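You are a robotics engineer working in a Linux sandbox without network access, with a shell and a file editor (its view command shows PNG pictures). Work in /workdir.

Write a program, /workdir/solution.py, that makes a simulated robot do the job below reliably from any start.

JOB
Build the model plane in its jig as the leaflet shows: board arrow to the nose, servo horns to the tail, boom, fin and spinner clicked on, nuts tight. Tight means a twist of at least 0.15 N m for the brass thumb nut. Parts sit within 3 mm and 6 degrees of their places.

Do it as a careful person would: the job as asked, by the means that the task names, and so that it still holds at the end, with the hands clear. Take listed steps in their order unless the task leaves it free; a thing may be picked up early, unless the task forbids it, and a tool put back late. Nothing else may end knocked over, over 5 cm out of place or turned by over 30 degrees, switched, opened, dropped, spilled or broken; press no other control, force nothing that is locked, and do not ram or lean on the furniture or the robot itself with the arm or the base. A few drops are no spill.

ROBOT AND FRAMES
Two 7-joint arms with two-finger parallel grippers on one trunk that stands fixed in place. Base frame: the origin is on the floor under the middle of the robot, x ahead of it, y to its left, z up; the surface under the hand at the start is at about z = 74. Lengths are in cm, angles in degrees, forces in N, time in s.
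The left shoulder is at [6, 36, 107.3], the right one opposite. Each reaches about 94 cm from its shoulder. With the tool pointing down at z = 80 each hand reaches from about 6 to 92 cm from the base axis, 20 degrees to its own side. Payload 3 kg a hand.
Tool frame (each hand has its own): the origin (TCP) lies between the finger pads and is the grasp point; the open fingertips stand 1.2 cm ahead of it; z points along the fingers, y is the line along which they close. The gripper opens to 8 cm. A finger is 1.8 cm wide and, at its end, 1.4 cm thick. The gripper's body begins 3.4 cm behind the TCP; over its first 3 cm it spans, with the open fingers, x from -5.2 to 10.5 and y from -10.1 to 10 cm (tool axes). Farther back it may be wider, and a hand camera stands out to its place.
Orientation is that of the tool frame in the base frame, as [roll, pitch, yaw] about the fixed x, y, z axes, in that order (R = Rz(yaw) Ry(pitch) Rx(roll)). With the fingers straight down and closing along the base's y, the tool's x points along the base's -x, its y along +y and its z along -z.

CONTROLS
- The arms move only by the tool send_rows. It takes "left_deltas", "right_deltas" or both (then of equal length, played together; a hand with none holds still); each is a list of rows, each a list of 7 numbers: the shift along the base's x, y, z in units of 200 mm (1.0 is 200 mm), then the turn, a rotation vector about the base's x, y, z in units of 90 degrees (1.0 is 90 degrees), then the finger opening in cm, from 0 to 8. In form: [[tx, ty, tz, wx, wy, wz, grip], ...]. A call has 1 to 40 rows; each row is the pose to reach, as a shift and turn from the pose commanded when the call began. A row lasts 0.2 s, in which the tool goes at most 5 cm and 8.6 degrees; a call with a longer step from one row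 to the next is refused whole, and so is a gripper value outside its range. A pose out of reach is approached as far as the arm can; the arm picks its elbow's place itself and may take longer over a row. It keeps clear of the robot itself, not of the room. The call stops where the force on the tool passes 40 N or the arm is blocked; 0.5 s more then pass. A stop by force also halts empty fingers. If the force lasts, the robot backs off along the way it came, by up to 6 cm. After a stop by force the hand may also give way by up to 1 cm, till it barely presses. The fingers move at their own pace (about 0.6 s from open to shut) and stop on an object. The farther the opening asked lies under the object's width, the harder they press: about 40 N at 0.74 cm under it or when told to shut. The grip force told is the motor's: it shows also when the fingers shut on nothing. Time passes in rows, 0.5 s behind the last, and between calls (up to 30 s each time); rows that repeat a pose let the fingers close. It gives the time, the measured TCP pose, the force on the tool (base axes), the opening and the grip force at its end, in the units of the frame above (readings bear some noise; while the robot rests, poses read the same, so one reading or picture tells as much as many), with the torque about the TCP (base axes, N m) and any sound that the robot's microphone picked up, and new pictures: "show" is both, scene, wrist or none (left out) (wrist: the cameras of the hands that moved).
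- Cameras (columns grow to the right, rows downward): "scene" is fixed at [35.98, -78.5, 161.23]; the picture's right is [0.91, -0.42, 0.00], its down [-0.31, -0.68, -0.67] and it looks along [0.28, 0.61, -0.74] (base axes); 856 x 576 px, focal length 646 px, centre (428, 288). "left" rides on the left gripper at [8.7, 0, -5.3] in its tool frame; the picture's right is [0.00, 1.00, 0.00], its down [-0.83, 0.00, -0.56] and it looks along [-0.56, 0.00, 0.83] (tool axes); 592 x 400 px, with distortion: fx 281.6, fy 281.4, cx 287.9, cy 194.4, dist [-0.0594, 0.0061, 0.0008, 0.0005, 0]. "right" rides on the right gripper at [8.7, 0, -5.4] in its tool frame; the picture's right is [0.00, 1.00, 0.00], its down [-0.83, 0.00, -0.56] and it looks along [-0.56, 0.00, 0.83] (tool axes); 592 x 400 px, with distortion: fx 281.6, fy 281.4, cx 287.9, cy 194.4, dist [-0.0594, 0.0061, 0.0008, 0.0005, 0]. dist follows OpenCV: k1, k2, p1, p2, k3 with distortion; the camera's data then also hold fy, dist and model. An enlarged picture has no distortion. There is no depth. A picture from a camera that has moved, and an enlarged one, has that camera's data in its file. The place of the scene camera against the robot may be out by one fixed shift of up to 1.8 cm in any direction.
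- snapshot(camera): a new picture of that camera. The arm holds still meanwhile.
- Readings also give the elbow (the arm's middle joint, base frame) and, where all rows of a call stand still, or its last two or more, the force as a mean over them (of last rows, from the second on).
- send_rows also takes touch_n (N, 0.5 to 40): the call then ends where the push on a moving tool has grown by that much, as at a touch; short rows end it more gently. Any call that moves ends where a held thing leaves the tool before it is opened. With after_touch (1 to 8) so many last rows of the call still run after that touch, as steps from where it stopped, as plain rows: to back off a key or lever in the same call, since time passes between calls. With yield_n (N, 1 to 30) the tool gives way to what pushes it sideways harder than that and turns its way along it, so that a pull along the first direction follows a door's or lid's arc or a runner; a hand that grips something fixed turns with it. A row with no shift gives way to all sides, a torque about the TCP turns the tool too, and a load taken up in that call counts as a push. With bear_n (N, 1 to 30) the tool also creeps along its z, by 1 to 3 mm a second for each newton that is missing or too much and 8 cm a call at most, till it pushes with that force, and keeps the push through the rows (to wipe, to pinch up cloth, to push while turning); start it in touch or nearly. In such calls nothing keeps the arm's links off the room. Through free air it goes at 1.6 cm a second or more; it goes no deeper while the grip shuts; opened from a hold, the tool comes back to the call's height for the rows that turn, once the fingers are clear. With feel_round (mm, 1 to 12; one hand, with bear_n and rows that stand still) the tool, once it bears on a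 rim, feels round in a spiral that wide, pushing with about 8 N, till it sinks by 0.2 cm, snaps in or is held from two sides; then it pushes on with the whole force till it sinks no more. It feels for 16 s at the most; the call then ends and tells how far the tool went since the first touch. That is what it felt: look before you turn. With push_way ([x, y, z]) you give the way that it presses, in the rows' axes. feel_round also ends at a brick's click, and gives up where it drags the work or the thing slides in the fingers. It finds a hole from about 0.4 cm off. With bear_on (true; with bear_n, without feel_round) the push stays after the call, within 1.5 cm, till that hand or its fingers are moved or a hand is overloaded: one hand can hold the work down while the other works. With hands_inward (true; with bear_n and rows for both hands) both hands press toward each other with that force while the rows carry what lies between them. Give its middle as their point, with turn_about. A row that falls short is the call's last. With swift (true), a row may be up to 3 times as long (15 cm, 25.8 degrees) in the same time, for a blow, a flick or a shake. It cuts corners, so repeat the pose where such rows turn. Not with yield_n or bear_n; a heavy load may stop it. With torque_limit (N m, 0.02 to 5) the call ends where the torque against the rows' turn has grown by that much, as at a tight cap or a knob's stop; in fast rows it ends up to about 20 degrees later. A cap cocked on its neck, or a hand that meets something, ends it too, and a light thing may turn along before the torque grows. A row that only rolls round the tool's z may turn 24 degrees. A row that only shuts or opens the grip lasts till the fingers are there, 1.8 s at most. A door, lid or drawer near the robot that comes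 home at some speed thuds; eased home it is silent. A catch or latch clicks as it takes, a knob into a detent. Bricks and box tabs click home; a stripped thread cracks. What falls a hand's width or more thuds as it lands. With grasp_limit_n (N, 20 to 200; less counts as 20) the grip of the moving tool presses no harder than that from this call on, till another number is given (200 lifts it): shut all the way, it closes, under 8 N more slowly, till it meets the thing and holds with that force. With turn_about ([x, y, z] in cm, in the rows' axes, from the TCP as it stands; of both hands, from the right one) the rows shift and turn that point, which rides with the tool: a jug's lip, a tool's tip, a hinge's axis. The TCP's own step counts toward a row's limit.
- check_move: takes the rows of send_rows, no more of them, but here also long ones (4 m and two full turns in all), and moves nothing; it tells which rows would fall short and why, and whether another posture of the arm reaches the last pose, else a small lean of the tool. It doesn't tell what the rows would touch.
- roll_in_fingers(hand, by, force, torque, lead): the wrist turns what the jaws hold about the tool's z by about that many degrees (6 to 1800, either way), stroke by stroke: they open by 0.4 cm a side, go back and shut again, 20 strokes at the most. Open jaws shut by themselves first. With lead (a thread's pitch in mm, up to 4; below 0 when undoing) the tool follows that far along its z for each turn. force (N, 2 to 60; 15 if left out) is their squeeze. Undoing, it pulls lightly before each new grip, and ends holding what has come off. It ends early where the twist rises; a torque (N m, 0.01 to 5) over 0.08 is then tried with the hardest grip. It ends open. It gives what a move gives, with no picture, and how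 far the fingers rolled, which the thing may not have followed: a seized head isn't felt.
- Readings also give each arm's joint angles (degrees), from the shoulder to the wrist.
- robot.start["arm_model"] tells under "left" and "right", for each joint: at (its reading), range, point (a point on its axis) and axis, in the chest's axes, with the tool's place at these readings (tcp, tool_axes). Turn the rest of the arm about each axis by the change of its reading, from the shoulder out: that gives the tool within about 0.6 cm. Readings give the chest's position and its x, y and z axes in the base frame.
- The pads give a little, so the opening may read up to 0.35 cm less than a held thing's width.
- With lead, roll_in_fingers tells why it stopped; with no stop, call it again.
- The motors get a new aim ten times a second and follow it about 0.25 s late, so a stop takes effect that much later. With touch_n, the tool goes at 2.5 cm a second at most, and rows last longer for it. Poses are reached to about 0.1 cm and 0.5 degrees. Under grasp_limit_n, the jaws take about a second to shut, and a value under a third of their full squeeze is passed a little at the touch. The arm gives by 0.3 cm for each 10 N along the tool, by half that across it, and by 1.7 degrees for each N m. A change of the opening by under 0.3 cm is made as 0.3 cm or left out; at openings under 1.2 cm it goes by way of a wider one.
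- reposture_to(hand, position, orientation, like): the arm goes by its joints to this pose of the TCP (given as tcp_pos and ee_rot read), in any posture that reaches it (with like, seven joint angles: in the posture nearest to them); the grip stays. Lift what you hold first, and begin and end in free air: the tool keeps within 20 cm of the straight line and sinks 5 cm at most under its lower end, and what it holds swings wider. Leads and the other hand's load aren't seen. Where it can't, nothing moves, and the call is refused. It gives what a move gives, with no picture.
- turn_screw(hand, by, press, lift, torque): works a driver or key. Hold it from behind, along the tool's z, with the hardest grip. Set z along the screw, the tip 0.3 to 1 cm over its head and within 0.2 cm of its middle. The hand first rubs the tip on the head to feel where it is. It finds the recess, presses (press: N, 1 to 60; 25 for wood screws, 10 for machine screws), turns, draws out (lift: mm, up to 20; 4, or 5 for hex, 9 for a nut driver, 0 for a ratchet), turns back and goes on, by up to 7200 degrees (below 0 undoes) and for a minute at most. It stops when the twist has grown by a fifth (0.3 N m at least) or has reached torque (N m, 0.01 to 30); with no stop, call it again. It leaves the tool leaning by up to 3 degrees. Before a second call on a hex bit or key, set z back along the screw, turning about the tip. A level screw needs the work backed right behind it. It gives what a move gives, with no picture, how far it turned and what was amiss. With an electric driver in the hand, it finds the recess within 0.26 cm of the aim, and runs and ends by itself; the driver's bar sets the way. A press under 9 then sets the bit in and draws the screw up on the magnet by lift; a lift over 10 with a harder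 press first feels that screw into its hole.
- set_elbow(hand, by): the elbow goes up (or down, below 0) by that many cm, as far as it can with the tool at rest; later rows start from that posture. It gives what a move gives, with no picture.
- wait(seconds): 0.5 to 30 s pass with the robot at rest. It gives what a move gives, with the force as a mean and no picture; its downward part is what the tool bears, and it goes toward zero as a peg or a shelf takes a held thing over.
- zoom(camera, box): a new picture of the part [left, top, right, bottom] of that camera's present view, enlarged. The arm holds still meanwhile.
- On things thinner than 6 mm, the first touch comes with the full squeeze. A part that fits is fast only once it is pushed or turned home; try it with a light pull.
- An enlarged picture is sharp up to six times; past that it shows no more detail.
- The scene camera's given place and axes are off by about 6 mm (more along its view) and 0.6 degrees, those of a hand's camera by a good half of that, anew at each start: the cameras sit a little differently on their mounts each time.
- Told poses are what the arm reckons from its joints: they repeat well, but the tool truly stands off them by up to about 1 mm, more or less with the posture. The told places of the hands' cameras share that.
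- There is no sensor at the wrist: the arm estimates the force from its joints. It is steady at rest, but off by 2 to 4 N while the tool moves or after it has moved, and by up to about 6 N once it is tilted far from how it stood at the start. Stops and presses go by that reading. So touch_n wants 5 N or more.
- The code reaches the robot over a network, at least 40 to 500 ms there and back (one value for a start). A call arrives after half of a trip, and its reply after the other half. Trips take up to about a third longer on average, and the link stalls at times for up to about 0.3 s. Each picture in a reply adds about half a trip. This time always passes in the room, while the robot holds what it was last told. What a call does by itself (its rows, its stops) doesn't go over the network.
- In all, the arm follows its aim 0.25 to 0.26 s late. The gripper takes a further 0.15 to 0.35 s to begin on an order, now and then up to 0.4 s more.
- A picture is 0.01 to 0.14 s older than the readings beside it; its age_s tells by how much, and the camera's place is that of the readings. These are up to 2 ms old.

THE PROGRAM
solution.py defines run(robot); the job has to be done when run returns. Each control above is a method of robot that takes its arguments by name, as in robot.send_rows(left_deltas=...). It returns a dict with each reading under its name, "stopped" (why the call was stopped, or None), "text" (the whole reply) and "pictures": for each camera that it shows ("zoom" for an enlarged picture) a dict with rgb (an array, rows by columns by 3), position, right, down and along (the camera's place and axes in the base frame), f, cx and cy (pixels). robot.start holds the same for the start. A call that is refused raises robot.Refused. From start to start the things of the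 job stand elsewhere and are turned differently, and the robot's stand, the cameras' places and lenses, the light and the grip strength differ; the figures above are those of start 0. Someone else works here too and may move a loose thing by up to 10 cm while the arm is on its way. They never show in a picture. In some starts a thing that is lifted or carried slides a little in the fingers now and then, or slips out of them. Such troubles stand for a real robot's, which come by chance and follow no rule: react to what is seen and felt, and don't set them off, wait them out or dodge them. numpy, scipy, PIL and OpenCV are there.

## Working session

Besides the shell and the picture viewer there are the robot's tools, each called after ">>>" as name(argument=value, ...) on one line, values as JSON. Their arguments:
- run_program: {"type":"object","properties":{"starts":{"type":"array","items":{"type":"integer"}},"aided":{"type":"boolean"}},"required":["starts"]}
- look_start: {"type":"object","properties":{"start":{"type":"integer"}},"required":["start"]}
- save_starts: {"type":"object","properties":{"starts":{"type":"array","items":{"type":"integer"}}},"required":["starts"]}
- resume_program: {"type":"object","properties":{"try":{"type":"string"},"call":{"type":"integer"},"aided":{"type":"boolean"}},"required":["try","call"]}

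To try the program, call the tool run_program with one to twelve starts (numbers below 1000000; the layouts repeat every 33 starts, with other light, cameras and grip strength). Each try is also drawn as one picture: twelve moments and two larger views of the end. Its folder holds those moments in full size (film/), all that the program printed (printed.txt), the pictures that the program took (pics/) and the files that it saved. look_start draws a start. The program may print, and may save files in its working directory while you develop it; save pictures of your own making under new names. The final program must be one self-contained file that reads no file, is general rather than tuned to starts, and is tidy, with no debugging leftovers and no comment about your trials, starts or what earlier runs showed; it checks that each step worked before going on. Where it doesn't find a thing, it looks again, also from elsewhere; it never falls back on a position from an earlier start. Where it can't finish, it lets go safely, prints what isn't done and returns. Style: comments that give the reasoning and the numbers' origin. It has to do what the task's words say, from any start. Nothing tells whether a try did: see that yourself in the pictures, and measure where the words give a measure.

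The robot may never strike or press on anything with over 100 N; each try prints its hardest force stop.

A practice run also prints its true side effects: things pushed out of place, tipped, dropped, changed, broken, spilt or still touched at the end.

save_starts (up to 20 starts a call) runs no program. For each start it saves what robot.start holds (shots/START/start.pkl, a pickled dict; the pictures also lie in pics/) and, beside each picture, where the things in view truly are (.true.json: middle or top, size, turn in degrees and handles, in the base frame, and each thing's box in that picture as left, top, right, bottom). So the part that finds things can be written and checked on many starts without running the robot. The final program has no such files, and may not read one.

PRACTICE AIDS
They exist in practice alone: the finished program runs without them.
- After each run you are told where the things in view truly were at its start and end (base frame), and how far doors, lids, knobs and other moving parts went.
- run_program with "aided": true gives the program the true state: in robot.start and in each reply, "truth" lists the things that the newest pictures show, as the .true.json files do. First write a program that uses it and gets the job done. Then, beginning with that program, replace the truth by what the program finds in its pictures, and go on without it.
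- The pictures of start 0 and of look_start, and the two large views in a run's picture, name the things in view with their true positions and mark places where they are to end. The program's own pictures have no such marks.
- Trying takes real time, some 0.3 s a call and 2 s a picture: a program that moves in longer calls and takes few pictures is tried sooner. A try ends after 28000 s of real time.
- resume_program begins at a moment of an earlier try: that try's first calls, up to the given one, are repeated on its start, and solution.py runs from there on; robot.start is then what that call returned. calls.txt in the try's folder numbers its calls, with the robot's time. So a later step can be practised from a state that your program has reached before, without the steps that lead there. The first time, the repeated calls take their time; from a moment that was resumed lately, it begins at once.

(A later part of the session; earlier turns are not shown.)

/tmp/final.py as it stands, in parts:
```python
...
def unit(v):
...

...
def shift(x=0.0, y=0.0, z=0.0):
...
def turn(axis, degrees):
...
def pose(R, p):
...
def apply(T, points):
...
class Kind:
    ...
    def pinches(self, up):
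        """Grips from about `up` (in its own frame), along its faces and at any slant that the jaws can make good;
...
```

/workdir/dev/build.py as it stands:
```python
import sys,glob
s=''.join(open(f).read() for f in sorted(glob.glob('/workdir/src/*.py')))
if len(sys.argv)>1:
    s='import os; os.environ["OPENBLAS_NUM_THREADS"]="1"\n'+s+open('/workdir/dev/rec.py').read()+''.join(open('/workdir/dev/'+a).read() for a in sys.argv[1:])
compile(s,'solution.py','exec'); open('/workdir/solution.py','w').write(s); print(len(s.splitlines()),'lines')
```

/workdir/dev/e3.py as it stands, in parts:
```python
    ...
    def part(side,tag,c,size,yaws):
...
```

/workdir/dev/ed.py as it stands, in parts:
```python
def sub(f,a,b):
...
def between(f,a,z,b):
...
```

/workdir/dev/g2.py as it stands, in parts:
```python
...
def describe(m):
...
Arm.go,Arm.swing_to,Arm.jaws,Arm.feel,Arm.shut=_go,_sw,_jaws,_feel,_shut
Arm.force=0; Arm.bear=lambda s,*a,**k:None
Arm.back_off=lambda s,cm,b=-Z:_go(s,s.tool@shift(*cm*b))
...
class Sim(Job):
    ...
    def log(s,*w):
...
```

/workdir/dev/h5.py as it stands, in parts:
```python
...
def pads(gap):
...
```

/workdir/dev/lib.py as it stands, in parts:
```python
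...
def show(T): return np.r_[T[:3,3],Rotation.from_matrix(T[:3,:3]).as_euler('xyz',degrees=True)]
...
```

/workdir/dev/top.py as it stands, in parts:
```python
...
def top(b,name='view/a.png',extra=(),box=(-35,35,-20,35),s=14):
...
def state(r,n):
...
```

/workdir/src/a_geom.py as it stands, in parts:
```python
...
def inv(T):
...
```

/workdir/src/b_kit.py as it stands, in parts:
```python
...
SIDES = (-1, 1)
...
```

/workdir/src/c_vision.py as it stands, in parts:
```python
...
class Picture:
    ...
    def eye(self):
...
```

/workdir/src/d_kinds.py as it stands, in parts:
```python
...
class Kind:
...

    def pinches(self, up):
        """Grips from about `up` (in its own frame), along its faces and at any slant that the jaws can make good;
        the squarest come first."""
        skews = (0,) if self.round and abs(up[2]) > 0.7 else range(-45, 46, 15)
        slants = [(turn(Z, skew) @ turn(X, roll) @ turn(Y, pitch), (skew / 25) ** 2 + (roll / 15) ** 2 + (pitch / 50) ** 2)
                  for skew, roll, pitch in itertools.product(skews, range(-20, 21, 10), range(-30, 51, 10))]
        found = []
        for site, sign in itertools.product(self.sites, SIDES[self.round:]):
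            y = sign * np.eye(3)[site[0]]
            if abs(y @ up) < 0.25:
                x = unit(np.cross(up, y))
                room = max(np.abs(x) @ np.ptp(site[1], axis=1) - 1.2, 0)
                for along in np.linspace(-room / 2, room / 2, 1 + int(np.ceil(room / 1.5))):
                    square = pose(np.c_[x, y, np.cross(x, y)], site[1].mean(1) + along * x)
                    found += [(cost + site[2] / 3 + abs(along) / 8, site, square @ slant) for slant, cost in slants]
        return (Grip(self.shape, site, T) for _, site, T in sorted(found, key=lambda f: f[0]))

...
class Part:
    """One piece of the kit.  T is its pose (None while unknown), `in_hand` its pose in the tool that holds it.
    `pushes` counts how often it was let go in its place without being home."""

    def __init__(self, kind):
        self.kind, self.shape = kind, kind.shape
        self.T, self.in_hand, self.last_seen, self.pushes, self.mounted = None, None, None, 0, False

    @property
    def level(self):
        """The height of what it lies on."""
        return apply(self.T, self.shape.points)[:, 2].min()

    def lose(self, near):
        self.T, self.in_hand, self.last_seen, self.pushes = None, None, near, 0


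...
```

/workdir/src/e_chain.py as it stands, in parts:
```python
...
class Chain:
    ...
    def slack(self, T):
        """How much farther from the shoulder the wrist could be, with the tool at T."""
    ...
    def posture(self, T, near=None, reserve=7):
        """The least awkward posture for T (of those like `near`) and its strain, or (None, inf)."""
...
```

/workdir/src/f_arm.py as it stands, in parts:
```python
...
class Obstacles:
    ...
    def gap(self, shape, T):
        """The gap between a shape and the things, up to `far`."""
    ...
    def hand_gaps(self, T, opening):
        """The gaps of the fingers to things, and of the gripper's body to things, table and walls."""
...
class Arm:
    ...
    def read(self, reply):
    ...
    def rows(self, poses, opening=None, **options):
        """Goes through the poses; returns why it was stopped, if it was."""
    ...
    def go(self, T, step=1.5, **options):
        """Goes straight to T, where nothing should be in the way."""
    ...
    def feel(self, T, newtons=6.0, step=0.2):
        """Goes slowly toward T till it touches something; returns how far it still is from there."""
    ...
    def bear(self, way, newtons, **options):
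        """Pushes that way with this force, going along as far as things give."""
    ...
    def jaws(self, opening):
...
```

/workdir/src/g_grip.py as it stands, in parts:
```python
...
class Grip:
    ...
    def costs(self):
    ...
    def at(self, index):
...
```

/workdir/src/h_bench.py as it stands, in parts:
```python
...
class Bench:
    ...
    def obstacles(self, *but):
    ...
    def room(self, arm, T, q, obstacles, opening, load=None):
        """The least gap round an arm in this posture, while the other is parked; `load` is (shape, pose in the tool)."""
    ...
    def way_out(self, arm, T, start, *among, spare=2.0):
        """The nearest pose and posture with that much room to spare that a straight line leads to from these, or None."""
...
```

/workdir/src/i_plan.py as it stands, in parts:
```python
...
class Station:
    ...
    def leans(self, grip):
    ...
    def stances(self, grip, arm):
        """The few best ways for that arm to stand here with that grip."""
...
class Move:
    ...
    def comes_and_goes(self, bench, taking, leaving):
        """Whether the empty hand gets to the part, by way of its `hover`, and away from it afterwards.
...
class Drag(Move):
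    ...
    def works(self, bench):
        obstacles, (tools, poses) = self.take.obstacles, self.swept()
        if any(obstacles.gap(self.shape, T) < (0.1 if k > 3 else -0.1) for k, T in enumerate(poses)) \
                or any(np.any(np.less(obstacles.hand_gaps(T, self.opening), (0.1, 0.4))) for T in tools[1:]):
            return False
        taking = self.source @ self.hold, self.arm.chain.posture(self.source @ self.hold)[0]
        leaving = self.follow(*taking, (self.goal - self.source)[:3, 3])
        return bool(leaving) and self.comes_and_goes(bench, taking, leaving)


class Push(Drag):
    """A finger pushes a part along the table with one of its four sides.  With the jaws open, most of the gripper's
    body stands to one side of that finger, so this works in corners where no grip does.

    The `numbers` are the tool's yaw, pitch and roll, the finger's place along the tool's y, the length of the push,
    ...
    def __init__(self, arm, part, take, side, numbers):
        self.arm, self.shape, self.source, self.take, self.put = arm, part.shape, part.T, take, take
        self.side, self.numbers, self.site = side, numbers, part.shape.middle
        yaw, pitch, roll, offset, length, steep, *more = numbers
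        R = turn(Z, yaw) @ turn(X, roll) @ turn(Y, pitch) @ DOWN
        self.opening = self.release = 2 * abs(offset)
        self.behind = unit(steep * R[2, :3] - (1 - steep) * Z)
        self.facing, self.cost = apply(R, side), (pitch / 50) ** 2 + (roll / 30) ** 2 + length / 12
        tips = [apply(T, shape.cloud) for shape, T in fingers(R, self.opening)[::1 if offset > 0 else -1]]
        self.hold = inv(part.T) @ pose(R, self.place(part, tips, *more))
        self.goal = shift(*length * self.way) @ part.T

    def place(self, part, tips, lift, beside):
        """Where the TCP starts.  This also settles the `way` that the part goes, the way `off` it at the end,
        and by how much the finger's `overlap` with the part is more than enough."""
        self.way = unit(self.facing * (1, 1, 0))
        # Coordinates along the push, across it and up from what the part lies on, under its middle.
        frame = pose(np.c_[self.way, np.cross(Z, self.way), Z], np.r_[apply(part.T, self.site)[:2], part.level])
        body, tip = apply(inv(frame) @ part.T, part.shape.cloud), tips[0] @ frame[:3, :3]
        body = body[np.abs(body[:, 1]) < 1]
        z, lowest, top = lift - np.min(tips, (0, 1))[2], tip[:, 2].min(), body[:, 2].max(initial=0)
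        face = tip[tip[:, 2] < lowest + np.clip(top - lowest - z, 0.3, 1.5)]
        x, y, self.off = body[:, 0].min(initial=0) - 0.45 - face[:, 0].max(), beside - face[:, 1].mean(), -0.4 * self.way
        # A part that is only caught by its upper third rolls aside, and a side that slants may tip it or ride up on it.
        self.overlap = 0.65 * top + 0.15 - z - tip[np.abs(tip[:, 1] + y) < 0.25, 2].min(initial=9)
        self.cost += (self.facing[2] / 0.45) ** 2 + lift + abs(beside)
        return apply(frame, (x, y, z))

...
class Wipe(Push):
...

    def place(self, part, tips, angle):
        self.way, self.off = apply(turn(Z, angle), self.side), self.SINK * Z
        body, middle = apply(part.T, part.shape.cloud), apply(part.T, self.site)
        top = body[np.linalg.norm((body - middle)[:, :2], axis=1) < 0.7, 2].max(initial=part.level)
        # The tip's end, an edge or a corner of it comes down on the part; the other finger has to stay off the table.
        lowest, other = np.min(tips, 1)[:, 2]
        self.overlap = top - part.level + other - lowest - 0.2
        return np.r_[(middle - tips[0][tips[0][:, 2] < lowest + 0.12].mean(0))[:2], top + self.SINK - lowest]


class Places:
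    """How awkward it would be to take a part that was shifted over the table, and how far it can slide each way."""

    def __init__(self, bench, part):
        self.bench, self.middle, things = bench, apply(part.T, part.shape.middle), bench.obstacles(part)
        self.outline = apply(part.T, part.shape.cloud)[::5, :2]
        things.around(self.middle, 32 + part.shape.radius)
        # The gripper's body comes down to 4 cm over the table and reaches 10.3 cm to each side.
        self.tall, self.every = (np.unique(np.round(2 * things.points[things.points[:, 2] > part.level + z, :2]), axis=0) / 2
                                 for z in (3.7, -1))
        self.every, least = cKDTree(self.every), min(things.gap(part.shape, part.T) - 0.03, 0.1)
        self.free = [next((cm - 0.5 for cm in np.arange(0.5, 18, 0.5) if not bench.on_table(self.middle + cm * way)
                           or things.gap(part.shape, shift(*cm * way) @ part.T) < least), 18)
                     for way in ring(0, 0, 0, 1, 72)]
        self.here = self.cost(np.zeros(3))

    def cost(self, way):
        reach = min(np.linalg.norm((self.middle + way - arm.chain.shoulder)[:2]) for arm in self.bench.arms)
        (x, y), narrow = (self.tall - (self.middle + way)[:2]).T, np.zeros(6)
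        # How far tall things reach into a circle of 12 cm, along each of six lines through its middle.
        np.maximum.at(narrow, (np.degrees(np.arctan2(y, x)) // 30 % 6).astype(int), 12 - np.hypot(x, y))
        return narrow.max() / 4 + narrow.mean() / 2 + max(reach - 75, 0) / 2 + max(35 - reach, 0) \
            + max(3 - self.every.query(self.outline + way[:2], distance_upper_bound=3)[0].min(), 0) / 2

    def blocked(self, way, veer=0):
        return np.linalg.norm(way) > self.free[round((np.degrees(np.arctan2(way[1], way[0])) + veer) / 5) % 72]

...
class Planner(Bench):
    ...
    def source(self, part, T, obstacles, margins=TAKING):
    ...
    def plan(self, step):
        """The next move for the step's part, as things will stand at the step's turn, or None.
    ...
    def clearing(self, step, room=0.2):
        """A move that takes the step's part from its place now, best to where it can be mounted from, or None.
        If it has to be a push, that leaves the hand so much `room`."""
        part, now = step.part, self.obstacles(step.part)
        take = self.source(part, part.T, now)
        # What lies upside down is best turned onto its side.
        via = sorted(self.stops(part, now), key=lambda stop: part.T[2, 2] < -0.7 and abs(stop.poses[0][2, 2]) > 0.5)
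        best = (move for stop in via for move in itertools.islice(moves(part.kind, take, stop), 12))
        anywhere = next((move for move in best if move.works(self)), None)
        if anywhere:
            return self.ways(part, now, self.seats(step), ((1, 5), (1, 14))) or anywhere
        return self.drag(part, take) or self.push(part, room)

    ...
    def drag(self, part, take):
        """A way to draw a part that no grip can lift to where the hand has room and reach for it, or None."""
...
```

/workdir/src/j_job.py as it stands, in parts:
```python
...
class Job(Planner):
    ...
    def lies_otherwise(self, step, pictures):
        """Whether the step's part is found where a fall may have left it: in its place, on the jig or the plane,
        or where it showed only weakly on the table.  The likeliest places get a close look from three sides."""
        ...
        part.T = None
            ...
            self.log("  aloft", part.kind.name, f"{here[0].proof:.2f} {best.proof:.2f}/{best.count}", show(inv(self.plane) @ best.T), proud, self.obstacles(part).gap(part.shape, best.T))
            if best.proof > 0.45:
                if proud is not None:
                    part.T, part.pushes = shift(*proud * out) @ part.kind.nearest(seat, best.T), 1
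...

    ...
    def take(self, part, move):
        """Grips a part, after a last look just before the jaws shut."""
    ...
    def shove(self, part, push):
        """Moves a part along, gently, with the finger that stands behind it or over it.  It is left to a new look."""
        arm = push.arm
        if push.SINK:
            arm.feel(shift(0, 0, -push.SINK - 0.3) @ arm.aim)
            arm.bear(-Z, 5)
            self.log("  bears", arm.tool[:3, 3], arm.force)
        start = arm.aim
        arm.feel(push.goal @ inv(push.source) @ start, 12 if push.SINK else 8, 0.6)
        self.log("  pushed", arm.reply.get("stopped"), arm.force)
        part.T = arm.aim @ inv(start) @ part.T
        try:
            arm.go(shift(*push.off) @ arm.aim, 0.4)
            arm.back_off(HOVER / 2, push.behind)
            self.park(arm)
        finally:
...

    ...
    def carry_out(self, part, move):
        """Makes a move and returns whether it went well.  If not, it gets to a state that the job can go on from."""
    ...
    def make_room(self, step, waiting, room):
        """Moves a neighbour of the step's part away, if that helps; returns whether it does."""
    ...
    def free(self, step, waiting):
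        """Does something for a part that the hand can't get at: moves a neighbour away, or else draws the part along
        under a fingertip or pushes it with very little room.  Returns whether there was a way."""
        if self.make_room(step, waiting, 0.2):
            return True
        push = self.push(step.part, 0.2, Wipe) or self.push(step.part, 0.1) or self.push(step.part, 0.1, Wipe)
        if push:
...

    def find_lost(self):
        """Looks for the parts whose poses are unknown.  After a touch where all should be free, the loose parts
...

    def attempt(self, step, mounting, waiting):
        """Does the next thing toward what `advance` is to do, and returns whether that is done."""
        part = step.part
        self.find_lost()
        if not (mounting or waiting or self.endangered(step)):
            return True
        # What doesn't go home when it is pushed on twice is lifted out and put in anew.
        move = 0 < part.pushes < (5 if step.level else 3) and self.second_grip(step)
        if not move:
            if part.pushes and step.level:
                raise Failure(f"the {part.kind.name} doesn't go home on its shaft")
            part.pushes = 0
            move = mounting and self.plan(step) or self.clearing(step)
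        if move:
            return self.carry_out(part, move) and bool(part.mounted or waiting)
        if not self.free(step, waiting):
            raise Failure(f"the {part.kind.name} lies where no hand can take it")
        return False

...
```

```bash
cd /workdir && cat > /tmp/e2.py <<'E'
exec(open('/workdir/dev/ed.py').read())
between('j_job','''        if self.make_room(step, waiting, 0.2):
            return True
''','''    def find_lost''','''        part = step.part
        if self.make_room(step, waiting, 0.2):
            return True
        # A round part on its side rolls out from under a fingertip after a cm or so: that is the last resort.
        rolls = part.kind.round and abs(part.T[2, 2]) < 0.7
        push = not rolls and self.push(part, 0.2, Wipe) or self.push(part, 0.1)
        if not push and self.make_room(step, waiting, 0.1):
            return True
        push = push or self.push(part, 0.1, Wipe)
        if push:
            self.carry_out(part, push)
        return bool(push)

''')
sub('j_job','''        if not self.free(step, waiting):
            raise''','''        # Pushes are searched for at random, so a second search may find what the first one missed.
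        if not any(self.free(step, waiting) for _ in range(2)):
            raise''')
E
cat dev/ed.py; python /tmp/e2.py; grep -n "def free" -A32 src/j_job.py
cat > dev/t179.py <<'E'
exec(open('/workdir/dev/top.py').read())
b=state('047_start179',748)
print([ (s.kind.name,bool(s.part.mounted)) for s in b.steps][-4:])
st=b.steps[-2]; pr=st.part
pr.T=b.plane@pose(Rotation.from_euler('xyz',(-0.77,3.7,-52.94),degrees=True).as_matrix(),(17.48,-7.24,-0.02))
t=time.process_time(); m=b.plan(st); print(describe(m),time.process_time()-t)
T=m.source@m.hold; q=m.arm.chain.posture(T)[0]
among=(m.take.obstacles,m.grip.width,(m.shape,inv(m.hold)))
for spare in (2,1.5):
    o=b.way_out(m.arm,T,q,*among,spare=spare); d=(o[0]-T)[:3,3]; print(b.plane[:3,:3].T@d)
    print([round(b.room(m.arm,shift(*s*d)@T,q,*among),2) for s in np.linspace(0,1,30)])
E
python dev/t179.py | sed 's/np.float64//g'
```

```text
def sub(f,a,b):
    f='/workdir/src/'+f.replace('.py','')+'.py' if '/' not in f else f
    s=open(f).read(); assert s.count(a)==1,(f,s.count(a),a); open(f,'w').write(s.replace(a,b))
def between(f,a,z,b):
    "replace from the start of a up to (not including) z"
    f='/workdir/src/'+f.replace('.py','')+'.py' if '/' not in f else f
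    s=open(f).read(); assert s.count(a)==1,(f,s.count(a),a); i=s.index(a); j=s.index(z,i+len(a)) if z else len(s); open(f,'w').write(s[:i]+b+s[j:])
363:    def free(self, step, waiting):
364-        """Does something for a part that the hand can't get at: moves a neighbour away, or else draws the part along
365-        under a fingertip or pushes it with very little room.  Returns whether there was a way."""
366-        part = step.part
367-        if self.make_room(step, waiting, 0.2):
368-            return True
369-        # A round part on its side rolls out from under a fingertip after a cm or so: that is the last resort.
370-        rolls = part.kind.round and abs(part.T[2, 2]) < 0.7
371-        push = not rolls and self.push(part, 0.2, Wipe) or self.push(part, 0.1)
372-        if not push and self.make_room(step, waiting, 0.1):
373-            return True
374-        push = push or self.push(part, 0.1, Wipe)
375-        if push:
376-            self.carry_out(part, push)
377-        return bool(push)
378-
379-    def find_lost(self):
380-        """Looks for the parts whose poses are unknown.  After a touch where all should be free, the loose parts
381-        round there are checked first, as one of them may have been moved."""
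382-        while self.touches:
383-            pictures = list(self.look_round(np.r_[self.touches.pop()[:2], self.plane[2, 3]]))
384-            for part in [part for part in self.parts if part.T is not None and not (part.mounted or part.pushes)]:
385-                fit = self.settle(part, part.T, pictures, 0.4)
386-                self.log("  review", part.kind.name, f"{fit.support:.2f}/{fit.count}", fit.moved[:3])
387-                if fit.count >= FEW and (fit.support < 0.45 or not part.kind.same(fit.T, part.T, 0.3, 25)):
388-                    part.lose(apply(part.T, part.shape.middle))
389-        for step in self.steps:
390-            if step.part.T is None:
391-                self.search(step)
392-
393-    def attempt(self, step, mounting, waiting):
394-        """Does the next thing toward what `advance` is to do, and returns whether that is done."""
395-        part = step.part
[('thumb nut', True), ('motor', True), ('propeller', False), ('spinner', False)]
r c3.1 w1.5+1.2/0.7 -24>+70 h[-0.06  0.    1.71] 0.9322585360000001
[ 2.8  -3.48 10.18]
[(-0.07), (0.19), (0.28), (0.39), (0.48), (0.55), (0.62), (0.72), (0.79), (0.75), (0.48), (0.37), (0.43), (0.48), (0.59), (0.61), (0.74), (0.81), (0.88), (0.99), (1.04), (1.11), (1.29), (1.61), (1.82), (1.89), (2.0), (2.13), (2.26), (2.47)]
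[ 2.2  -2.73  7.98]
[(-0.07), (0.18), (0.26), (0.3), (0.4), (0.47), (0.53), (0.58), (0.63), (0.72), (0.78), (0.81), (0.66), (0.45), (0.36), (0.42), (0.45), (0.54), (0.6), (0.6), (0.7), (0.78), (0.83), (0.88), (0.97), (1.03), (1.05), (1.13), (1.28), (1.54)]
```

```bash
cd /workdir && mkdir -p bak/c16 && cp src/*.py bak/c16/ && python dev/resume.py 047_start203 320 && ls -d runs/04[3-7]* | tr '\n' ' '
```

```text
2762 lines
runs/043_start138 runs/043_start141 runs/043_start142 runs/043_start143 runs/043_start144 runs/043_start145 runs/043_start146 runs/043_start147 runs/043_start149 runs/043_start150 runs/043_start152 runs/043_start165 runs/044_start141 runs/044_start150 runs/044_start166 runs/044_start167 runs/044_start168 runs/044_start169 runs/044_start170 runs/044_start171 runs/044_start172 runs/044_start173 runs/044_start174 runs/044_start175 runs/045_start170 runs/046_start170 runs/047_start176 runs/047_start177 runs/047_start178 runs/047_start179 runs/047_start180 runs/047_start182 runs/047_start184 runs/047_start185 runs/047_start203 runs/047_start204 runs/047_start236 runs/047_start237 
```

>>> resume_program(try="047_start203", call=320)

```text
start 203: the program ran to its end; ended at 838 s after 94 calls; force stops 0; side effects: none; picture: runs/048_start203/film.png
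truly, at the start (base frame, cm): yellow battery middle [48.4, 21.5, 75.1], turned -3.0 degrees; purple receiver middle [51.0, 47.9, 74.9], turned -169.0 degrees; tail servo middle [64.4, 33.9, 75.8], turned -175.0 degrees; tail servo middle [48.4, 29.3, 75.8], turned 122.0 degrees; blue spacer middle [65.5, 40.8, 74.6], turned 103.0 degrees; blue spacer middle [47.9, -8.8, 74.6], turned -28.0 degrees; blue spacer middle [59.2, 36.7, 74.6], turned -22.0 degrees; blue spacer middle [78.9, 13.9, 74.6], turned -146.0 degrees; controller board middle [65.8, -32.4, 74.5], turned 19.0 degrees; cardboard tailplane middle [59.3, 23.5, 74.6], turned 8.0 degrees; green-tipped wing middle [48.3, -18.6, 75.5], turned -115.0 degrees; red-tipped wing middle [78.1, -24.8, 75.5], turned 175.0 degrees; wing bridge middle [92.1, 35.1, 74.4], turned 37.0 degrees; red motor middle [84.5, -10.9, 76.7], turned -61.0 degrees; small propeller middle [79.6, 5.2, 74.5], turned -155.0 degrees; tail boom middle [77.5, 25.3, 75.0], turned -43.0 degrees
truly, at the end (base frame, cm): yellow battery middle [67.0, -12.8, 82.0], turned -90.0 degrees; purple receiver middle [67.0, 6.9, 81.8], turned 90.0 degrees; tail servo middle [65.3, 2.5, 82.7], turned -90.0 degrees; tail servo middle [68.7, 2.5, 82.7], turned -90.0 degrees; blue spacer middle [65.2, -5.3, 81.5], turned -141.0 degrees; blue spacer middle [68.8, -5.3, 81.5], turned -39.0 degrees; controller board middle [67.0, -3.6, 82.7], turned -90.0 degrees; cardboard tailplane middle [59.3, 23.5, 74.6], turned 8.0 degrees; green-tipped wing middle [48.3, -18.6, 75.5], turned -115.0 degrees; red-tipped wing middle [81.5, -33.6, 75.5], turned -80.0 degrees; wing bridge middle [80.7, 39.1, 74.4], turned 52.0 degrees; red motor middle [35.0,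 -1.5, 76.7], turned 130.0 degrees; small propeller middle [81.2, 12.5, 74.5], turned -167.0 degrees; tail boom middle [77.5, 25.3, 75.0], turned -43.0 degrees; cardboard fin middle [61.3, -46.7, 74.6], turned 26.0 degrees; brass thumb nut middle [59.6, -19.5, 74.6], turned 111.0 degrees
Traceback (most recent call last):
  File "solution.py", line 2669, in build
    self.advance(later, False)
    ~~~~~~~~~~~~^^^^^^^^^^^^^^
  File "solution.py", line 2600, in advance
    if self.attempt(step, mounting, waiting):
       ~~~~~~~~~~~~^^^^^^^^^^^^^^^^^^^^^^^^^
  File "solution.py", line 2592, in attempt
    raise Failure(f"the {part.kind.name} lies where no hand can take it")
<run_path>.Failure: the spinner lies where no hand can take it
414 calls, sim 837 s, real 786 s
```

```bash
cd /workdir && cat runs/048_start203/log.txt | sed 's/np.float64//g' | cut -c1-230; python dev/resume.py 048_start203
```

```text
321   pushes [((-8.1), (-0.68)), ((-9.4), (-0.73)), ((-10.3), (-0.86)), ((-10.9), (-0.97)), ((-12.7), (-1.08))]
321   pushes [((5.1), (0.33)), ((4.0), (0.2)), ((3.6), (0.2)), ((1.4), (-0.08)), ((1.2), (-0.1))]
321 spinner blocked by red-tipped wing
321 red-tipped wing move r c0.4 w1.8+1.2/0.7 -0>-0 h[-1.54  0.    1.95]
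326   sight 0.78/1069 [-0.09  0.06 -0.09] [-0.34 -0.08  0.27]
330   sight 0.81/781 [-0.05 -0.04 -0.08] [-0.02  0.3   0.03]
331   shut gap 1.78 of 1.80 17.1
337   hold 0.81 0.81/741 [-0.17  0.05  0.14] [-0.16 -0.37 -0.02] [-0.18  0.05  0.15] [-0.16 -0.39 -0.04]
339   down 0.02276192842583103
341   pushes [((5.0), (0.29)), ((4.1), (0.24)), ((3.6), (0.19)), ((3.3), (0.26)), ((3.1), (0.13))]
341 spinner push r c2.0 [ 0 -1  0] [-2.3 21.6  3.6  2.9 11.9  0.6  0.6  0.2]
346   sight 0.88/91 [-0.01  0.05  0.04] [-1.23  2.06  1.09]
349   pushed None [ 2.1 -0.2 -0.4]
358 spinner            merit 0.18 0.84/0.26 0.79/0.17 0.84/0.19 0.84/0.18 0.84/0.19 0.84/0.19 0.84/0.23 0.84/0.21 0.84/0.19 0.84/0.20 0.84/0.24 0.84/0.23 0.84/0.27 0.84/0.22 0.74/0.25 0.69/0.25 0.74/0.17 [ 73.7    6.15  75.42 180.
358 spinner            merit 0.14 0.78/0.24 0.84/0.23 0.78/0.24 0.78/0.27 0.78/0.29 0.78/0.22 0.78/0.20 0.78/0.22 0.78/0.24 0.78/0.22 0.78/0.24 0.78/0.26 0.78/0.25 0.78/0.22 [72.64  6.   74.96  0.   83.02 13.26]
358 spinner            merit 0.03 0.62/0.31 0.60/0.38 0.59/0.38 0.54/0.35 0.62/0.32 0.62/0.37 0.62/0.36 0.62/0.36 0.62/0.38 0.62/0.43 0.62/0.37 0.62/0.40 0.62/0.35 0.62/0.00 0.62/0.33 0.62/0.31 [ 72.93 -14.14  75.33 180.    81.73 
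360 spinner            merit 0.18 0.84/0.26 0.79/0.17 0.84/0.19 0.84/0.18 0.84/0.19 0.84/0.19 0.84/0.23 0.84/0.21 0.84/0.19 0.84/0.20 0.84/0.24 0.84/0.23 0.84/0.27 0.84/0.22 0.74/0.25 0.69/0.25 0.74/0.17 [ 73.7    6.15  75.42 180.
360 spinner            merit 0.14 0.78/0.24 0.84/0.23 0.78/0.24 0.78/0.27 0.78/0.29 0.78/0.22 0.78/0.20 0.78/0.22 0.78/0.24 0.78/0.22 0.78/0.24 0.78/0.26 0.78/0.25 0.78/0.22 [72.64  6.   74.96  0.   83.02 13.26]
366   aloft spinner 0.48 0.29/166 [14.62 -1.59  5.8  -0.   48.77 76.17] None -0.8722226915137461
372   aloft spinner 0.41 0.34/36 [ 13.6   34.21   1.32 180.    69.12  81.04] None -0.719576952496302
378   aloft spinner 0.41 0.45/191 [  -2.03   24.93    1.63 -180.     88.57  173.33] None -0.561595211460428
408 spinner            merit 0.16 0.59/0.65 0.59/0.43 0.56/0.41 0.59/0.48 0.59/0.49 0.59/0.39 0.59/0.43 0.59/0.36 0.59/0.65 0.59/0.65 0.59/0.64 0.59/0.32 0.59/0.43 0.59/0.45 0.59/0.47 [ 72.96 -14.06  75.35 180.    83.29  -3.36]
414   aloft spinner 0.65 0.76/154 [ 10.55   5.82   1.35 180.    82.09  86.74] None -0.00022587200329016177
414   pushes [((-3.6), (-0.5)), ((-3.7), (-0.51)), ((-4.0), (-0.43)), ((-4.0), (-0.53)), ((-4.1), (-0.52))]
414   pushes [((-3.7), (-0.47)), ((-4.0), (-0.49)), ((-4.1), (-0.41)), ((-4.1), (-0.5)), ((-4.3), (-0.49))]
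414   pushes [((-4.1), (-0.53)), ((-4.3), (-0.55)), ((-4.4), (-0.52)), ((-4.7), (-0.53)), ((-5.2), (-0.41))]
414   pushes [((-3.4), (-0.49)), ((-3.6), (-0.51)), ((-3.9), (-0.51)), ((-4.2), (-0.5)), ((-4.8), (-0.55))]
414   pushes [((-1.5), (-0.42)), ((-1.9), (-0.45)), ((-3.8), (-0.39)), ((-3.9), (-0.54)), ((-4.6), (-0.62))]
414   pushes [((-3.5), (-0.5)), ((-3.6), (-0.5)), ((-3.8), (-0.51)), ((-4.0), (-0.54)), ((-4.5), (-0.51))]
414   pushes [((-3.6), (-0.5)), ((-3.9), (-0.51)), ((-4.4), (-0.46)), ((-4.5), (-0.54)), ((-4.7), (-0.53))]
414   pushes [((-3.6), (-0.41)), ((-3.6), (-0.51)), ((-3.7), (-0.41)), ((-3.8), (-0.51)), ((-4.4), (-0.54))]
414   pushes [((-2.8), (-0.38)), ((-4.1), (-0.59)), ((-4.4), (-0.56)), ((-4.5), (-0.58)), ((-4.6), (-0.53))]
/workdir/runs/048_start203 [(321, np.int64(9)), (341, np.int64(9)), (353, np.int64(9))]
```

```bash
cd /workdir && cat src/g_grip.py; python dev/c1.py 048_start203 341 353 2>&1 | cut -c1-200
```

```text
# ----------------------------------------------------------------------------------------------
# Grips, and the room that the hand needs for them.
# ----------------------------------------------------------------------------------------------

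class Front:
    """How far ahead along z a shape reaches over each point of the xy plane, when it is grown by a margin."""

    def __init__(self, shape, grown, cell):
        self.cell, self.low = cell, shape.points.min(0)[:2] - grown - 2 * cell
        self.high, self.most = shape.points.max(0)[:2] + grown + 2 * cell, shape.points[:, 2].max() + grown
        xy = np.stack(np.meshgrid(*map(np.arange, self.low, self.high + cell, (cell, cell)), indexing="ij"), -1)
        self.z = np.full(xy.shape[:2], -np.inf, np.float32)
        for solid in shape.solids:
            rise = np.where(np.abs(solid.planes[:, 2]) < 1e-6, 1e-6, solid.planes[:, 2])
            meets = (grown - solid.planes[:, 3] - xy @ solid.planes[:, :2].T) / rise
            ahead, behind = meets[..., rise > 0].min(2), meets[..., rise < 0].max(2)
            self.z = np.where(ahead > behind, np.maximum(self.z, ahead), self.z)
        self.z[[0, -1]] = self.z[:, [0, -1]] = -np.inf

    def travel(self, x, y, z, sideways, most):
        """How far the shape can go along z, up to `most`, before it meets a point: for each shift along x."""
        near = (y > self.low[1]) & (y < self.high[1]) & (z < most + self.most) \
            & (x > self.low[0] + sideways[0]) & (x < self.high[0] + sideways[-1])
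        i = np.clip(((x[near] - sideways[:, None] - self.low[0]) / self.cell + 0.5).astype(int), 0, len(self.z) - 1)
        j = ((y[near] - self.low[1]) / self.cell + 0.5).astype(int)
        return (z[near] - self.z[i, j]).min(1, initial=most + 1)


class Margin:
    """The gaps to keep: from each open pad to the part, from the fingers and from the body to all else."""

    def __init__(self, pads, tips, body, cost):
        self.pads, self.tips, self.body, self.cost = pads, tips, body, cost

    @cached_property
    def fronts(self):
        return Front(FINGER, self.tips, 0.02), Front(PALM, self.body, 0.15)

    def travel(self, points, width, sideways, most, give=0.17):
        """How far the tool can go along its z among these points, while its fingers are free to open, and to
        squeeze till the pads have given."""
        x, y, z = points[points[:, 2] > -24].T
        beside = np.abs(y) - np.clip(np.abs(y) - 0.7, width / 2 - give, width / 2 + self.pads)
        finger, palm = self.fronts
        return np.minimum(finger.travel(x, beside, z, sideways, most), palm.travel(x, y, z, sideways, most))


# A part on the table is known to about 1 mm; in the fuselage, the part itself guides the hand.
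TAKING = Margin(0.6, 0.3, 1.0, 0), Margin(0.3, 0.12, 0.5, 1.5)
LEAVING = Margin(0.35, 0.17, 0.8, 0), Margin(0.12, 0.08, 0.4, 1.0)
OWN = Margin(0.5, 0.1, 0.5, 0)


class Grip:
    """The tool's axes on a site of a part.  T is the tool's pose in the part's frame with the TCP midway between the
    site's faces; from there it may be shifted `sideways` (tool x) and `deeper` (tool z), at the `costs` of that grid.
    Where the pads stand askew to the faces, they need more `width` than the part's `thickness`."""

    def __init__(self, shape, site, T):
        axis, self.bounds, self.cost = site
        self.shape, self.axis, self.T, self.thickness = shape, axis, T, np.ptp(self.bounds[axis])
        wide, _, deep = np.abs(T[:3, :3].T) @ (np.ptp(self.bounds, axis=1) * (np.arange(3) != axis)) / 2
        self.askew = abs(T[axis, 1]) < 0.999
        self.sideways = np.linspace(-0.5, 0.5, 5) if self.askew else np.linspace(-1, 1, 15) * (wide + 0.3)
        self.deeper = np.arange(-deep - 0.9, deep + 0.3, 0.05)

    @cached_property
    def faces(self):
        """Points a mm apart on each of the two faces, in the tool's frame."""
        spans = [np.linspace(a, b, 2 + int((b - a) / 0.1) if b > a else 1) for a, b in self.bounds]
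        return apply(inv(self.T), [np.stack(np.meshgrid(*spans[:self.axis], face, *spans[self.axis + 1:]), -1).reshape(-1, 3)
                                   for face in self.bounds[self.axis]])

    @cached_property
    def width(self):
        between_pads = np.abs(self.faces[..., 0]) < 1.05 + self.sideways[-1]
        return 2 * np.abs(self.faces[between_pads, 1]).max(initial=self.thickness / 2)

    @cached_property
    def costs(self):
        sizes = np.delete(np.ptp(self.bounds, axis=1), self.axis)
        # The pad is 1.8 cm square and ends 1.2 cm ahead of the TCP; its outer mm isn't counted on.
        covered = np.min([(np.abs(x - self.sideways[:, None]) < 0.78).astype(float)
                          @ (np.abs(z[:, None] - self.deeper - 0.3) < 0.8) for x, _, z in self.faces.transpose(0, 2, 1)], 0)
        share = covered / self.faces.shape[1] / np.prod(np.minimum(1.6 / np.maximum(sizes, 1e-3), 1))
        costs = 3 * (1 - np.minimum(share, 1)) ** 2 + 0.25 * np.abs(self.sideways)[:, None] + 0.1 * np.abs(self.deeper + 0.3)
        free = OWN.travel(apply(inv(self.T), self.shape.cloud), self.width, self.sideways, self.deeper[-1], -OWN.tips - 0.04)
        return np.where((share > 0.28) & (self.deeper < free[:, None]) & (self.width < 7.4), self.cost + costs, np.inf)

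    def at(self, index):
        i, j = np.unravel_index(index, self.costs.shape)
        return self.T @ shift(self.sideways[i], 0, self.deeper[j])

    def crowding(self, T, points, table, margins):
        """Over the grid of shifts: the cost of the widest margin that fits, when the part has the pose T."""
        tool, costs = T @ self.T, np.full(self.costs.shape, np.inf)
        height = tool[2, 3] - table + tool[2, 0] * self.sideways[:, None] + tool[2, 2] * self.deeper
        local = None
        for margin in reversed(margins):
            tips = (FINGER.points + (0, self.width / 2 + margin.pads, 0)) * np.array([[(1, 1, 1)], [(1, -1, 1)]])
            lowest = min((tips @ tool[2, :3]).min() - min(margin.tips, 0.17),
                         (PALM.points @ tool[2, :3]).min() - margin.body)
            fits = (height + lowest > 0) & np.isfinite(self.costs)
            if not fits.any():
                break
            local = (points - tool[:3, 3].astype(np.float32)) @ tool[:3, :3].astype(np.float32) if local is None else local
            free = margin.travel(local, self.width, self.sideways, self.deeper[-1])
            costs[fits & (self.deeper < free[:, None])] = margin.cost
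        return costs
341 send_rows r t646.7 6r [-0.02 -0.    3.26] g2.5 {} -> [ 75.31 -34.93  79.47] [179.9  -0.1 100. ] F [ 0.7 -0.8 -0.3] gap 2.48  
342 send_rows r t677.5 1r [0.   0.   1.19] g2.5 {} -> [ 75.3  -34.95  80.66] [179.9  -0.1 100. ] F [ 0.5 -1.8  1. ] gap 2.48  
343 reposture_to r t680.0  {} -> [ 75.27 -11.8   88.42] [176.3 -21.4 179.1] F [2.1 0.1 2.9] gap 2.48  
344 send_rows r t681.4 4r [ 0.    0.   -5.59] g2.5 {} -> [ 75.19 -11.84  82.91] [176.3 -21.4 179. ] F [ 1.1 -1.7  0. ] gap 2.48  
345 send_rows r t682.6 1r [0. 0. 0.] g5.8 {} -> [ 75.18 -11.83  82.89] [176.3 -21.4 179. ] F [ 0.9 -1.6  0. ] gap 5.8  
346 zoom right
347 send_rows r t684.0 3r [-0.48  0.14 -3.46] g5.8 {} -> [ 74.65 -11.68  79.43] [176.3 -21.4 179. ] F [-0.6 -2.1  1.7] gap 5.8  
348 send_rows r t686.3 8r [-0.4   0.08 -2.97] g5.8 {'touch_n': 8} -> [ 74.3  -11.59  76.42] [176.3 -21.4 179. ] F [ 0.6 -0.4 -0.2] gap 5.8  
349 send_rows r t691.7 20r [ -0.47 -11.84   0.  ] g5.8 {'touch_n': 8} -> [ 73.82 -23.47  76.46] [176.2 -21.4 178.9] F [ 2.1 -0.2 -0.4] gap 5.8  
350 send_rows r t692.5 1r [0.02 0.4  0.  ] g5.8 {} -> [ 73.8  -23.04  76.43] [176.3 -21.4 178.9] F [ 2.9 -1.   1.2] gap 5.8  
351 send_rows r t694.3 6r [ 0.39 -0.05  3.23] g5.8 {} -> [ 74.26 -23.14  79.61] [176.3 -21.4 178.9] F [-0.4 -2.2 -1.3] gap 5.8  
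352 send_rows r t695.9 4r [0. 0. 6.] g5.8 {} -> [ 74.26 -23.12  85.68] [176.3 -21.3 178.9] F [-2.2 -0.6 -0.8] gap 5.8  
353 reposture_to r t699.8  {} -> [ 29.99 -50.02 111.99] [ 179.9    0.1 -179.8] F [ 1.3 -0.8  1.2] gap 5.8  
```

```bash
cd /workdir && cat > /tmp/e3.py <<'E'
exec(open('/workdir/dev/ed.py').read())
between('d_kinds','''    def pinches(self, up):''','''            y = sign * np.eye(3)[site[0]]''','''    def pinches(self, up):
        """Grips from about `up` (in its own frame), along its faces and at any slant that the jaws can make good;
        the squarest come first.  A round part on its side can also be pinched from end to end, though hardly askew."""
        skews = (0,) if self.round and abs(up[2]) > 0.7 else range(-45, 46, 15)
        slants = [(skew, turn(Z, skew) @ turn(X, roll) @ turn(Y, pitch), (skew / 25) ** 2 + (roll / 15) ** 2 + (pitch / 50) ** 2)
                  for skew, roll, pitch in itertools.product(skews, range(-20, 21, 10), range(-30, 51, 10))]
        ends = 2, np.array([(-0.45, 0.45), (-0.45, 0.45), (0, self.shape.size[2])]), 1
        found = []
        for site, sign in [*itertools.product(self.sites, SIDES[self.round:]), *[(ends, s) for s in SIDES if self.round]]:
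''')
sub('d_kinds','''                    found += [(cost + site[2] / 3 + abs(along) / 8, site, square @ slant) for slant, cost in slants]''','''                    found += [(cost + site[2] / 3 + abs(along) / 8, site, square @ slant) for skew, slant, cost in slants
                              if site is not ends or abs(skew) < 20]''')
E
python /tmp/e3.py; cat > dev/t203.py <<'E'
import os
exec(open('/workdir/dev/top.py').read())
for r,n in (('047_start203',320),('048_start203',341)):
    b=state(r,n)
    st=b.steps[-1]; sp=st.part
    take=b.source(sp,sp.T,b.obstacles(sp))
    t=time.process_time(); p=b.drag(sp,take); print(r,describe(p) if p else None,time.process_time()-t)
    arm=b.arms[1]
    for g in sp.kind.pinches(sp.T[2,:3]):
        if g.axis==2 and g.costs.min()<np.inf and take.leans(g).min()<np.inf:
            take.stances(g,arm)
            for s in take.known[g]:
                c=g.costs+s.crowding
                if c.min()<np.inf:
                    tool=s.T@g.at(c.argmin())
                    print('  ',round(c.min(),2),show(inv(b.plane)@tool),'slack %.2f'%arm.chain.slack(tool),arm.chain.posture(tool)[1],arm.chain.posture(tool,reserve=2)[1],np.round(take.obstacles.hand_gaps(tool,g.width+.6),2))
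E
python dev/t203.py | sed 's/np.float64//g' | head -80
```

```text
047_start203 None 2.775809616
048_start203 None 2.3789628819999997
```

```bash
cd /workdir && cat > dev/t203.py <<'E'
import os
exec(open('/workdir/dev/top.py').read())
b=state('048_start203',341)
st=b.steps[-1]; sp=st.part
take=b.source(sp,sp.T,b.obstacles(sp))
arm=b.arms[1]
print(sp.shape.size, sp.T[2,:3])
G=[g for g in sp.kind.pinches(sp.T[2,:3]) if g.axis==2]
print(len(G),sum(g.costs.min()<np.inf for g in G),sum(take.leans(g).min()<np.inf for g in G))
for g in G[:5]: print(g.width,g.costs.min(),take.leans(g).min())
E
python dev/t203.py | sed 's/np.float64//g' | head -80
```

```text
[2.2  2.2  2.88] [-0.99  0.   -0.16]
270 36 270
2.88 1.0000000000000457 0.3871981683603588
2.88 1.0000000000000457 0.3871981683603588
2.88 1.0021305168805084 0.3953944379207258
2.88 1.0021305168805084 0.3953944379207258
2.88 1.0021305168805084 0.3953944379207258
```

```bash
cd /workdir && cp bak/c16/d_kinds.py src/d_kinds.py && cat > /tmp/e4.py <<'E'
exec(open('/workdir/dev/ed.py').read())
sub('i_plan','''        self.hold = inv(part.T) @ pose(R, self.place(part, tips, *more))''','''        self.hold = inv(part.T) @ pose(R, self.place(part, R, tips, *more))''')
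sub('i_plan','''    def place(self, part, tips, lift, beside):''','''    def place(self, part, R, tips, lift, beside):''')
sub('i_plan','''    def place(self, part, tips, angle):''','''    def place(self, part, R, tips, angle):''')
sub('i_plan','''        self.facing, self.cost = apply(R, side), (pitch / 50) ** 2 + (roll / 30) ** 2 + length / 12''','''        self.cost = (pitch / 50) ** 2 + (roll / 30) ** 2 + length / 12''')
sub('i_plan','''        self.way = unit(self.facing * (1, 1, 0))''','''        facing = apply(R, self.side)
        self.way = unit(facing * (1, 1, 0))''')
sub('i_plan','''(self.facing[2] / 0.45)''','''(facing[2] / 0.45)''')
sub('i_plan','''        return bool(leaving) and self.comes_and_goes(bench, taking, leaving)


class Wipe(Push):''','''        return bool(leaving) and self.comes_and_goes(bench, taking, leaving)

    def engage(self):
        """What the hand does before it sets off."""


class Wipe(Push):''')
sub('i_plan','''top + self.SINK - lowest]

''','''top + self.SINK - lowest]

    def engage(self):
        self.arm.feel(shift(0, 0, -self.SINK - 0.3) @ self.arm.aim)
        self.arm.bear(-Z, 5)


class Nip(Push):
    """A round part on its side swerves when it is pushed, so the jaws rather take it by its two ends and draw it along.
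    The last of the `numbers` are the angle from the `side` to that way, and the place of its middle on the pads."""

    LOW, HIGH, STRIDE = np.array([(-180, 180, 100), (-35, 52, 90), (-20, 20, 50), (0.9, 2.4, 4), (2.5, 17, 30),
                                  (0, 1.3, 5), (-50, 50, 150), (-0.45, 0.45, 2.4), (-0.15, 0.75, 2.4)]).T
    SINK = -0.2

    def place(self, part, R, tips, angle, sideways, deeper):
        self.way, self.off = apply(turn(Z, angle), self.side), self.SINK * Z
        tcp = apply(part.T, self.site) - apply(R, (sideways, 0, deeper))
        # The jaws hold it without slipping as long as they stand under 20 degrees askew.
        skew = np.degrees(np.arccos(min(abs(R[:3, 1] @ part.T[:3, 2]), 1)))
        self.overlap = min(tcp[2] + np.min(tips, (0, 1))[2] - part.level + 0.1, (21 - skew) / 15)
        self.cost += abs(sideways) + abs(deeper - 0.3)
        return tcp

    def engage(self):
        self.arm.rows([self.arm.aim] * 2, 0, grasp_limit_n=20)
        self.arm.go(shift(*-self.off) @ self.arm.aim)

''')
sub('i_plan','''        return self.drag(part, take) or self.push(part, room)''','''        return self.drag(part, take) or part.rolls and self.push(part, room, Nip) or self.push(part, room)''')
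sub('d_kinds','''    def lose(self, near):''','''    @property
    def rolls(self):
        return self.kind.round and abs(self.T[2, 2]) < 0.7

    def lose(self, near):''')
sub('j_job','''        rolls = part.kind.round and abs(part.T[2, 2]) < 0.7
        push = not rolls and self.push(part, 0.2, Wipe) or self.push(part, 0.1)''','''        push = (self.push(part, 0.1, Nip) if part.rolls else self.push(part, 0.2, Wipe)) or self.push(part, 0.1)''')
between('j_job','''        if push.SINK:
''','''        start = arm.aim''','''        push.engage()
        self.log("  engaged", arm.tool[:3, 3], arm.force, arm.gap)
''')
sub('j_job','''12 if push.SINK else 8, 0.6)
        self.log("  pushed", arm.reply.get("stopped"), arm.force)''','''12 if isinstance(push, Wipe) else 8, 0.6)
        self.log("  pushed", arm.reply.get("stopped"), arm.force, arm.gap)''')
sub('j_job','''            arm.go(shift(*push.off) @ arm.aim, 0.4)
''','''            arm.go(shift(*push.off) @ arm.aim, 0.4)
            arm.jaws(push.opening)
''')
sub('j_job','''with the finger that stands behind it or over it.''','''with the hand that stands behind it or over it.''')
sub('j_job','''            if best.proof > 0.45:
''','''            if best.proof > 0.45 and (proud is not None or self.obstacles(part).gap(part.shape, best.T) > -0.4):
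''')
E
python /tmp/e4.py; sed -i 's/^Arm.force=0;/Arm.rows=lambda s,p,o=None,**k:None; Arm.force=0;/' dev/g2.py; cat > dev/t203.py <<'E'
import os
exec(open('/workdir/dev/top.py').read())
K=int(os.environ['K'])
for r,n in (('047_start203',320),('048_start203',341),('044_start170',362),('044_start150',242),('039_start137',339),('047_start236',330))[K::2]:
  for seed in range(2):
    b=state(r,n); b.random=np.random.default_rng(seed)
    st=b.steps[-1]; sp=st.part
    t=time.process_time(); p=b.push(sp,0.1,Nip); print(r,apply(inv(b.plane)@sp.T,sp.shape.middle),describe(p) if p else None,time.process_time()-t)
E
(K=0 python dev/t203.py > /tmp/o0 2>&1 & K=1 python dev/t203.py > /tmp/o1 2>&1; wait); cat /tmp/o0 /tmp/o1 | sed 's/np.float64//g'
```

```text
38.7s   pushes [((2.6), (0.12)), ((2.3), (0.04)), ((1.9), (0.05)), ((1.5), (-0.04)), ((1.3), (-0.04))]
047_start203 [7.25 6.74 1.04] r c1.2 [ 0 -1  0] [-1.5 18.3 -0.9  2.2  2.5  0.5 27.2  0.4  0.8] 38.675197081
39.0s   pushes [((2.6), (0.09)), ((2.4), (0.04)), ((2.2), (0.05)), ((1.8), (0.01)), ((1.3), (-0.06))]
047_start203 [7.25 6.74 1.04] None 38.40802834699999
39.5s   pushes [((4.1), (0.07)), ((4.0), (0.09)), ((3.2), (0.0)), ((2.0), (0.0)), ((1.6), (-0.03))]
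044_start170 [7.25 6.74 1.05] None 38.909528534
44.5s   pushes [((5.0), (0.15)), ((5.0), (0.16)), ((4.5), (0.1)), ((3.7), (0.03)), ((3.4), (0.2))]
044_start170 [7.25 6.74 1.05] r c1.8 [ 0 -1  0] [-8.  23.8  5.4  2.  10.1  0.7  8.3 -0.2  0.8] 44.594836136
44.1s   pushes [((4.8), (0.12)), ((4.8), (0.13)), ((2.7), (0.09)), ((2.0), (0.02)), ((1.8), (0.01))]
039_start137 [7.3  6.72 1.06] r c1.6 [ 0 -1  0] [-4.1 23.3  5.2  1.7  9.3  0.6 14.7 -0.1  0.8] 43.89591353899999
45.0s   pushes [((4.7), (0.1)), ((4.5), (0.09)), ((3.9), (0.06)), ((2.8), (-0.06)), ((2.1), (0.0))]
039_start137 [7.3  6.72 1.06] None 44.639509057
41.6s   pushes [((4.5), (0.11)), ((4.0), (0.1)), ((4.0), (0.08)), ((3.2), (-0.01)), ((2.3), (-0.08))]
048_start203 [7.25 6.74 1.04] r c1.8 [ 0 -1  0] [-4.6 22.9  4.6  2.2 12.5  0.6 10.4 -0.1  0.8] 41.725393534999995
45.2s   pushes [((4.2), (0.15)), ((4.1), (0.09)), ((3.9), (0.06)), ((3.6), (0.05)), ((2.3), (0.05))]
048_start203 [7.25 6.74 1.04] r c1.8 [ 0 -1  0] [-7.8 23.   3.1  1.8 11.   0.6  3.6 -0.2  0.8] 45.45521711599999
35.1s   pushes [((3.6), (0.17)), ((3.6), (0.16)), ((3.4), (0.14)), ((3.4), (0.14)), ((3.4), (0.13))]
044_start150 [  4.12 -10.17   1.05] r c1.8 [ 0 -1  0] [-23.8 -13.6   8.2   1.6   9.4   0.4 -20.    0.4   0.8] 35.32956921499999
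41.8s   pushes [((3.7), (0.15)), ((3.6), (0.16)), ((3.5), (0.15)), ((2.7), (0.04)), ((2.6), (0.05))]
044_start150 [  4.12 -10.17   1.05] l c1.9 [ 0 -1  0] [-21.6 -13.7   7.9   1.7   9.9   0.1 -15.5   0.4   0.8] 41.62438776600001
40.3s   pushes [((3.5), (0.2)), ((3.0), (0.12)), ((2.0), (0.02)), ((1.5), (-0.06)), ((-0.1), (-0.21))]
047_start236 [7.26 6.75 1.05] r c1.2 [ 0 -1  0] [-1.6 18.8  0.9  1.8  2.5  0.4 23.9  0.4  0.8] 40.435110108
36.5s   pushes [((2.9), (0.1)), ((2.9), (0.1)), ((2.8), (0.12)), ((2.3), (0.08)), ((2.2), (0.04))]
047_start236 [7.26 6.75 1.05] r c1.0 [ 0 -1  0] [-3.2 19.1  2.9  1.7  2.5  0.3 27.4  0.3  0.7] 36.601785253
```

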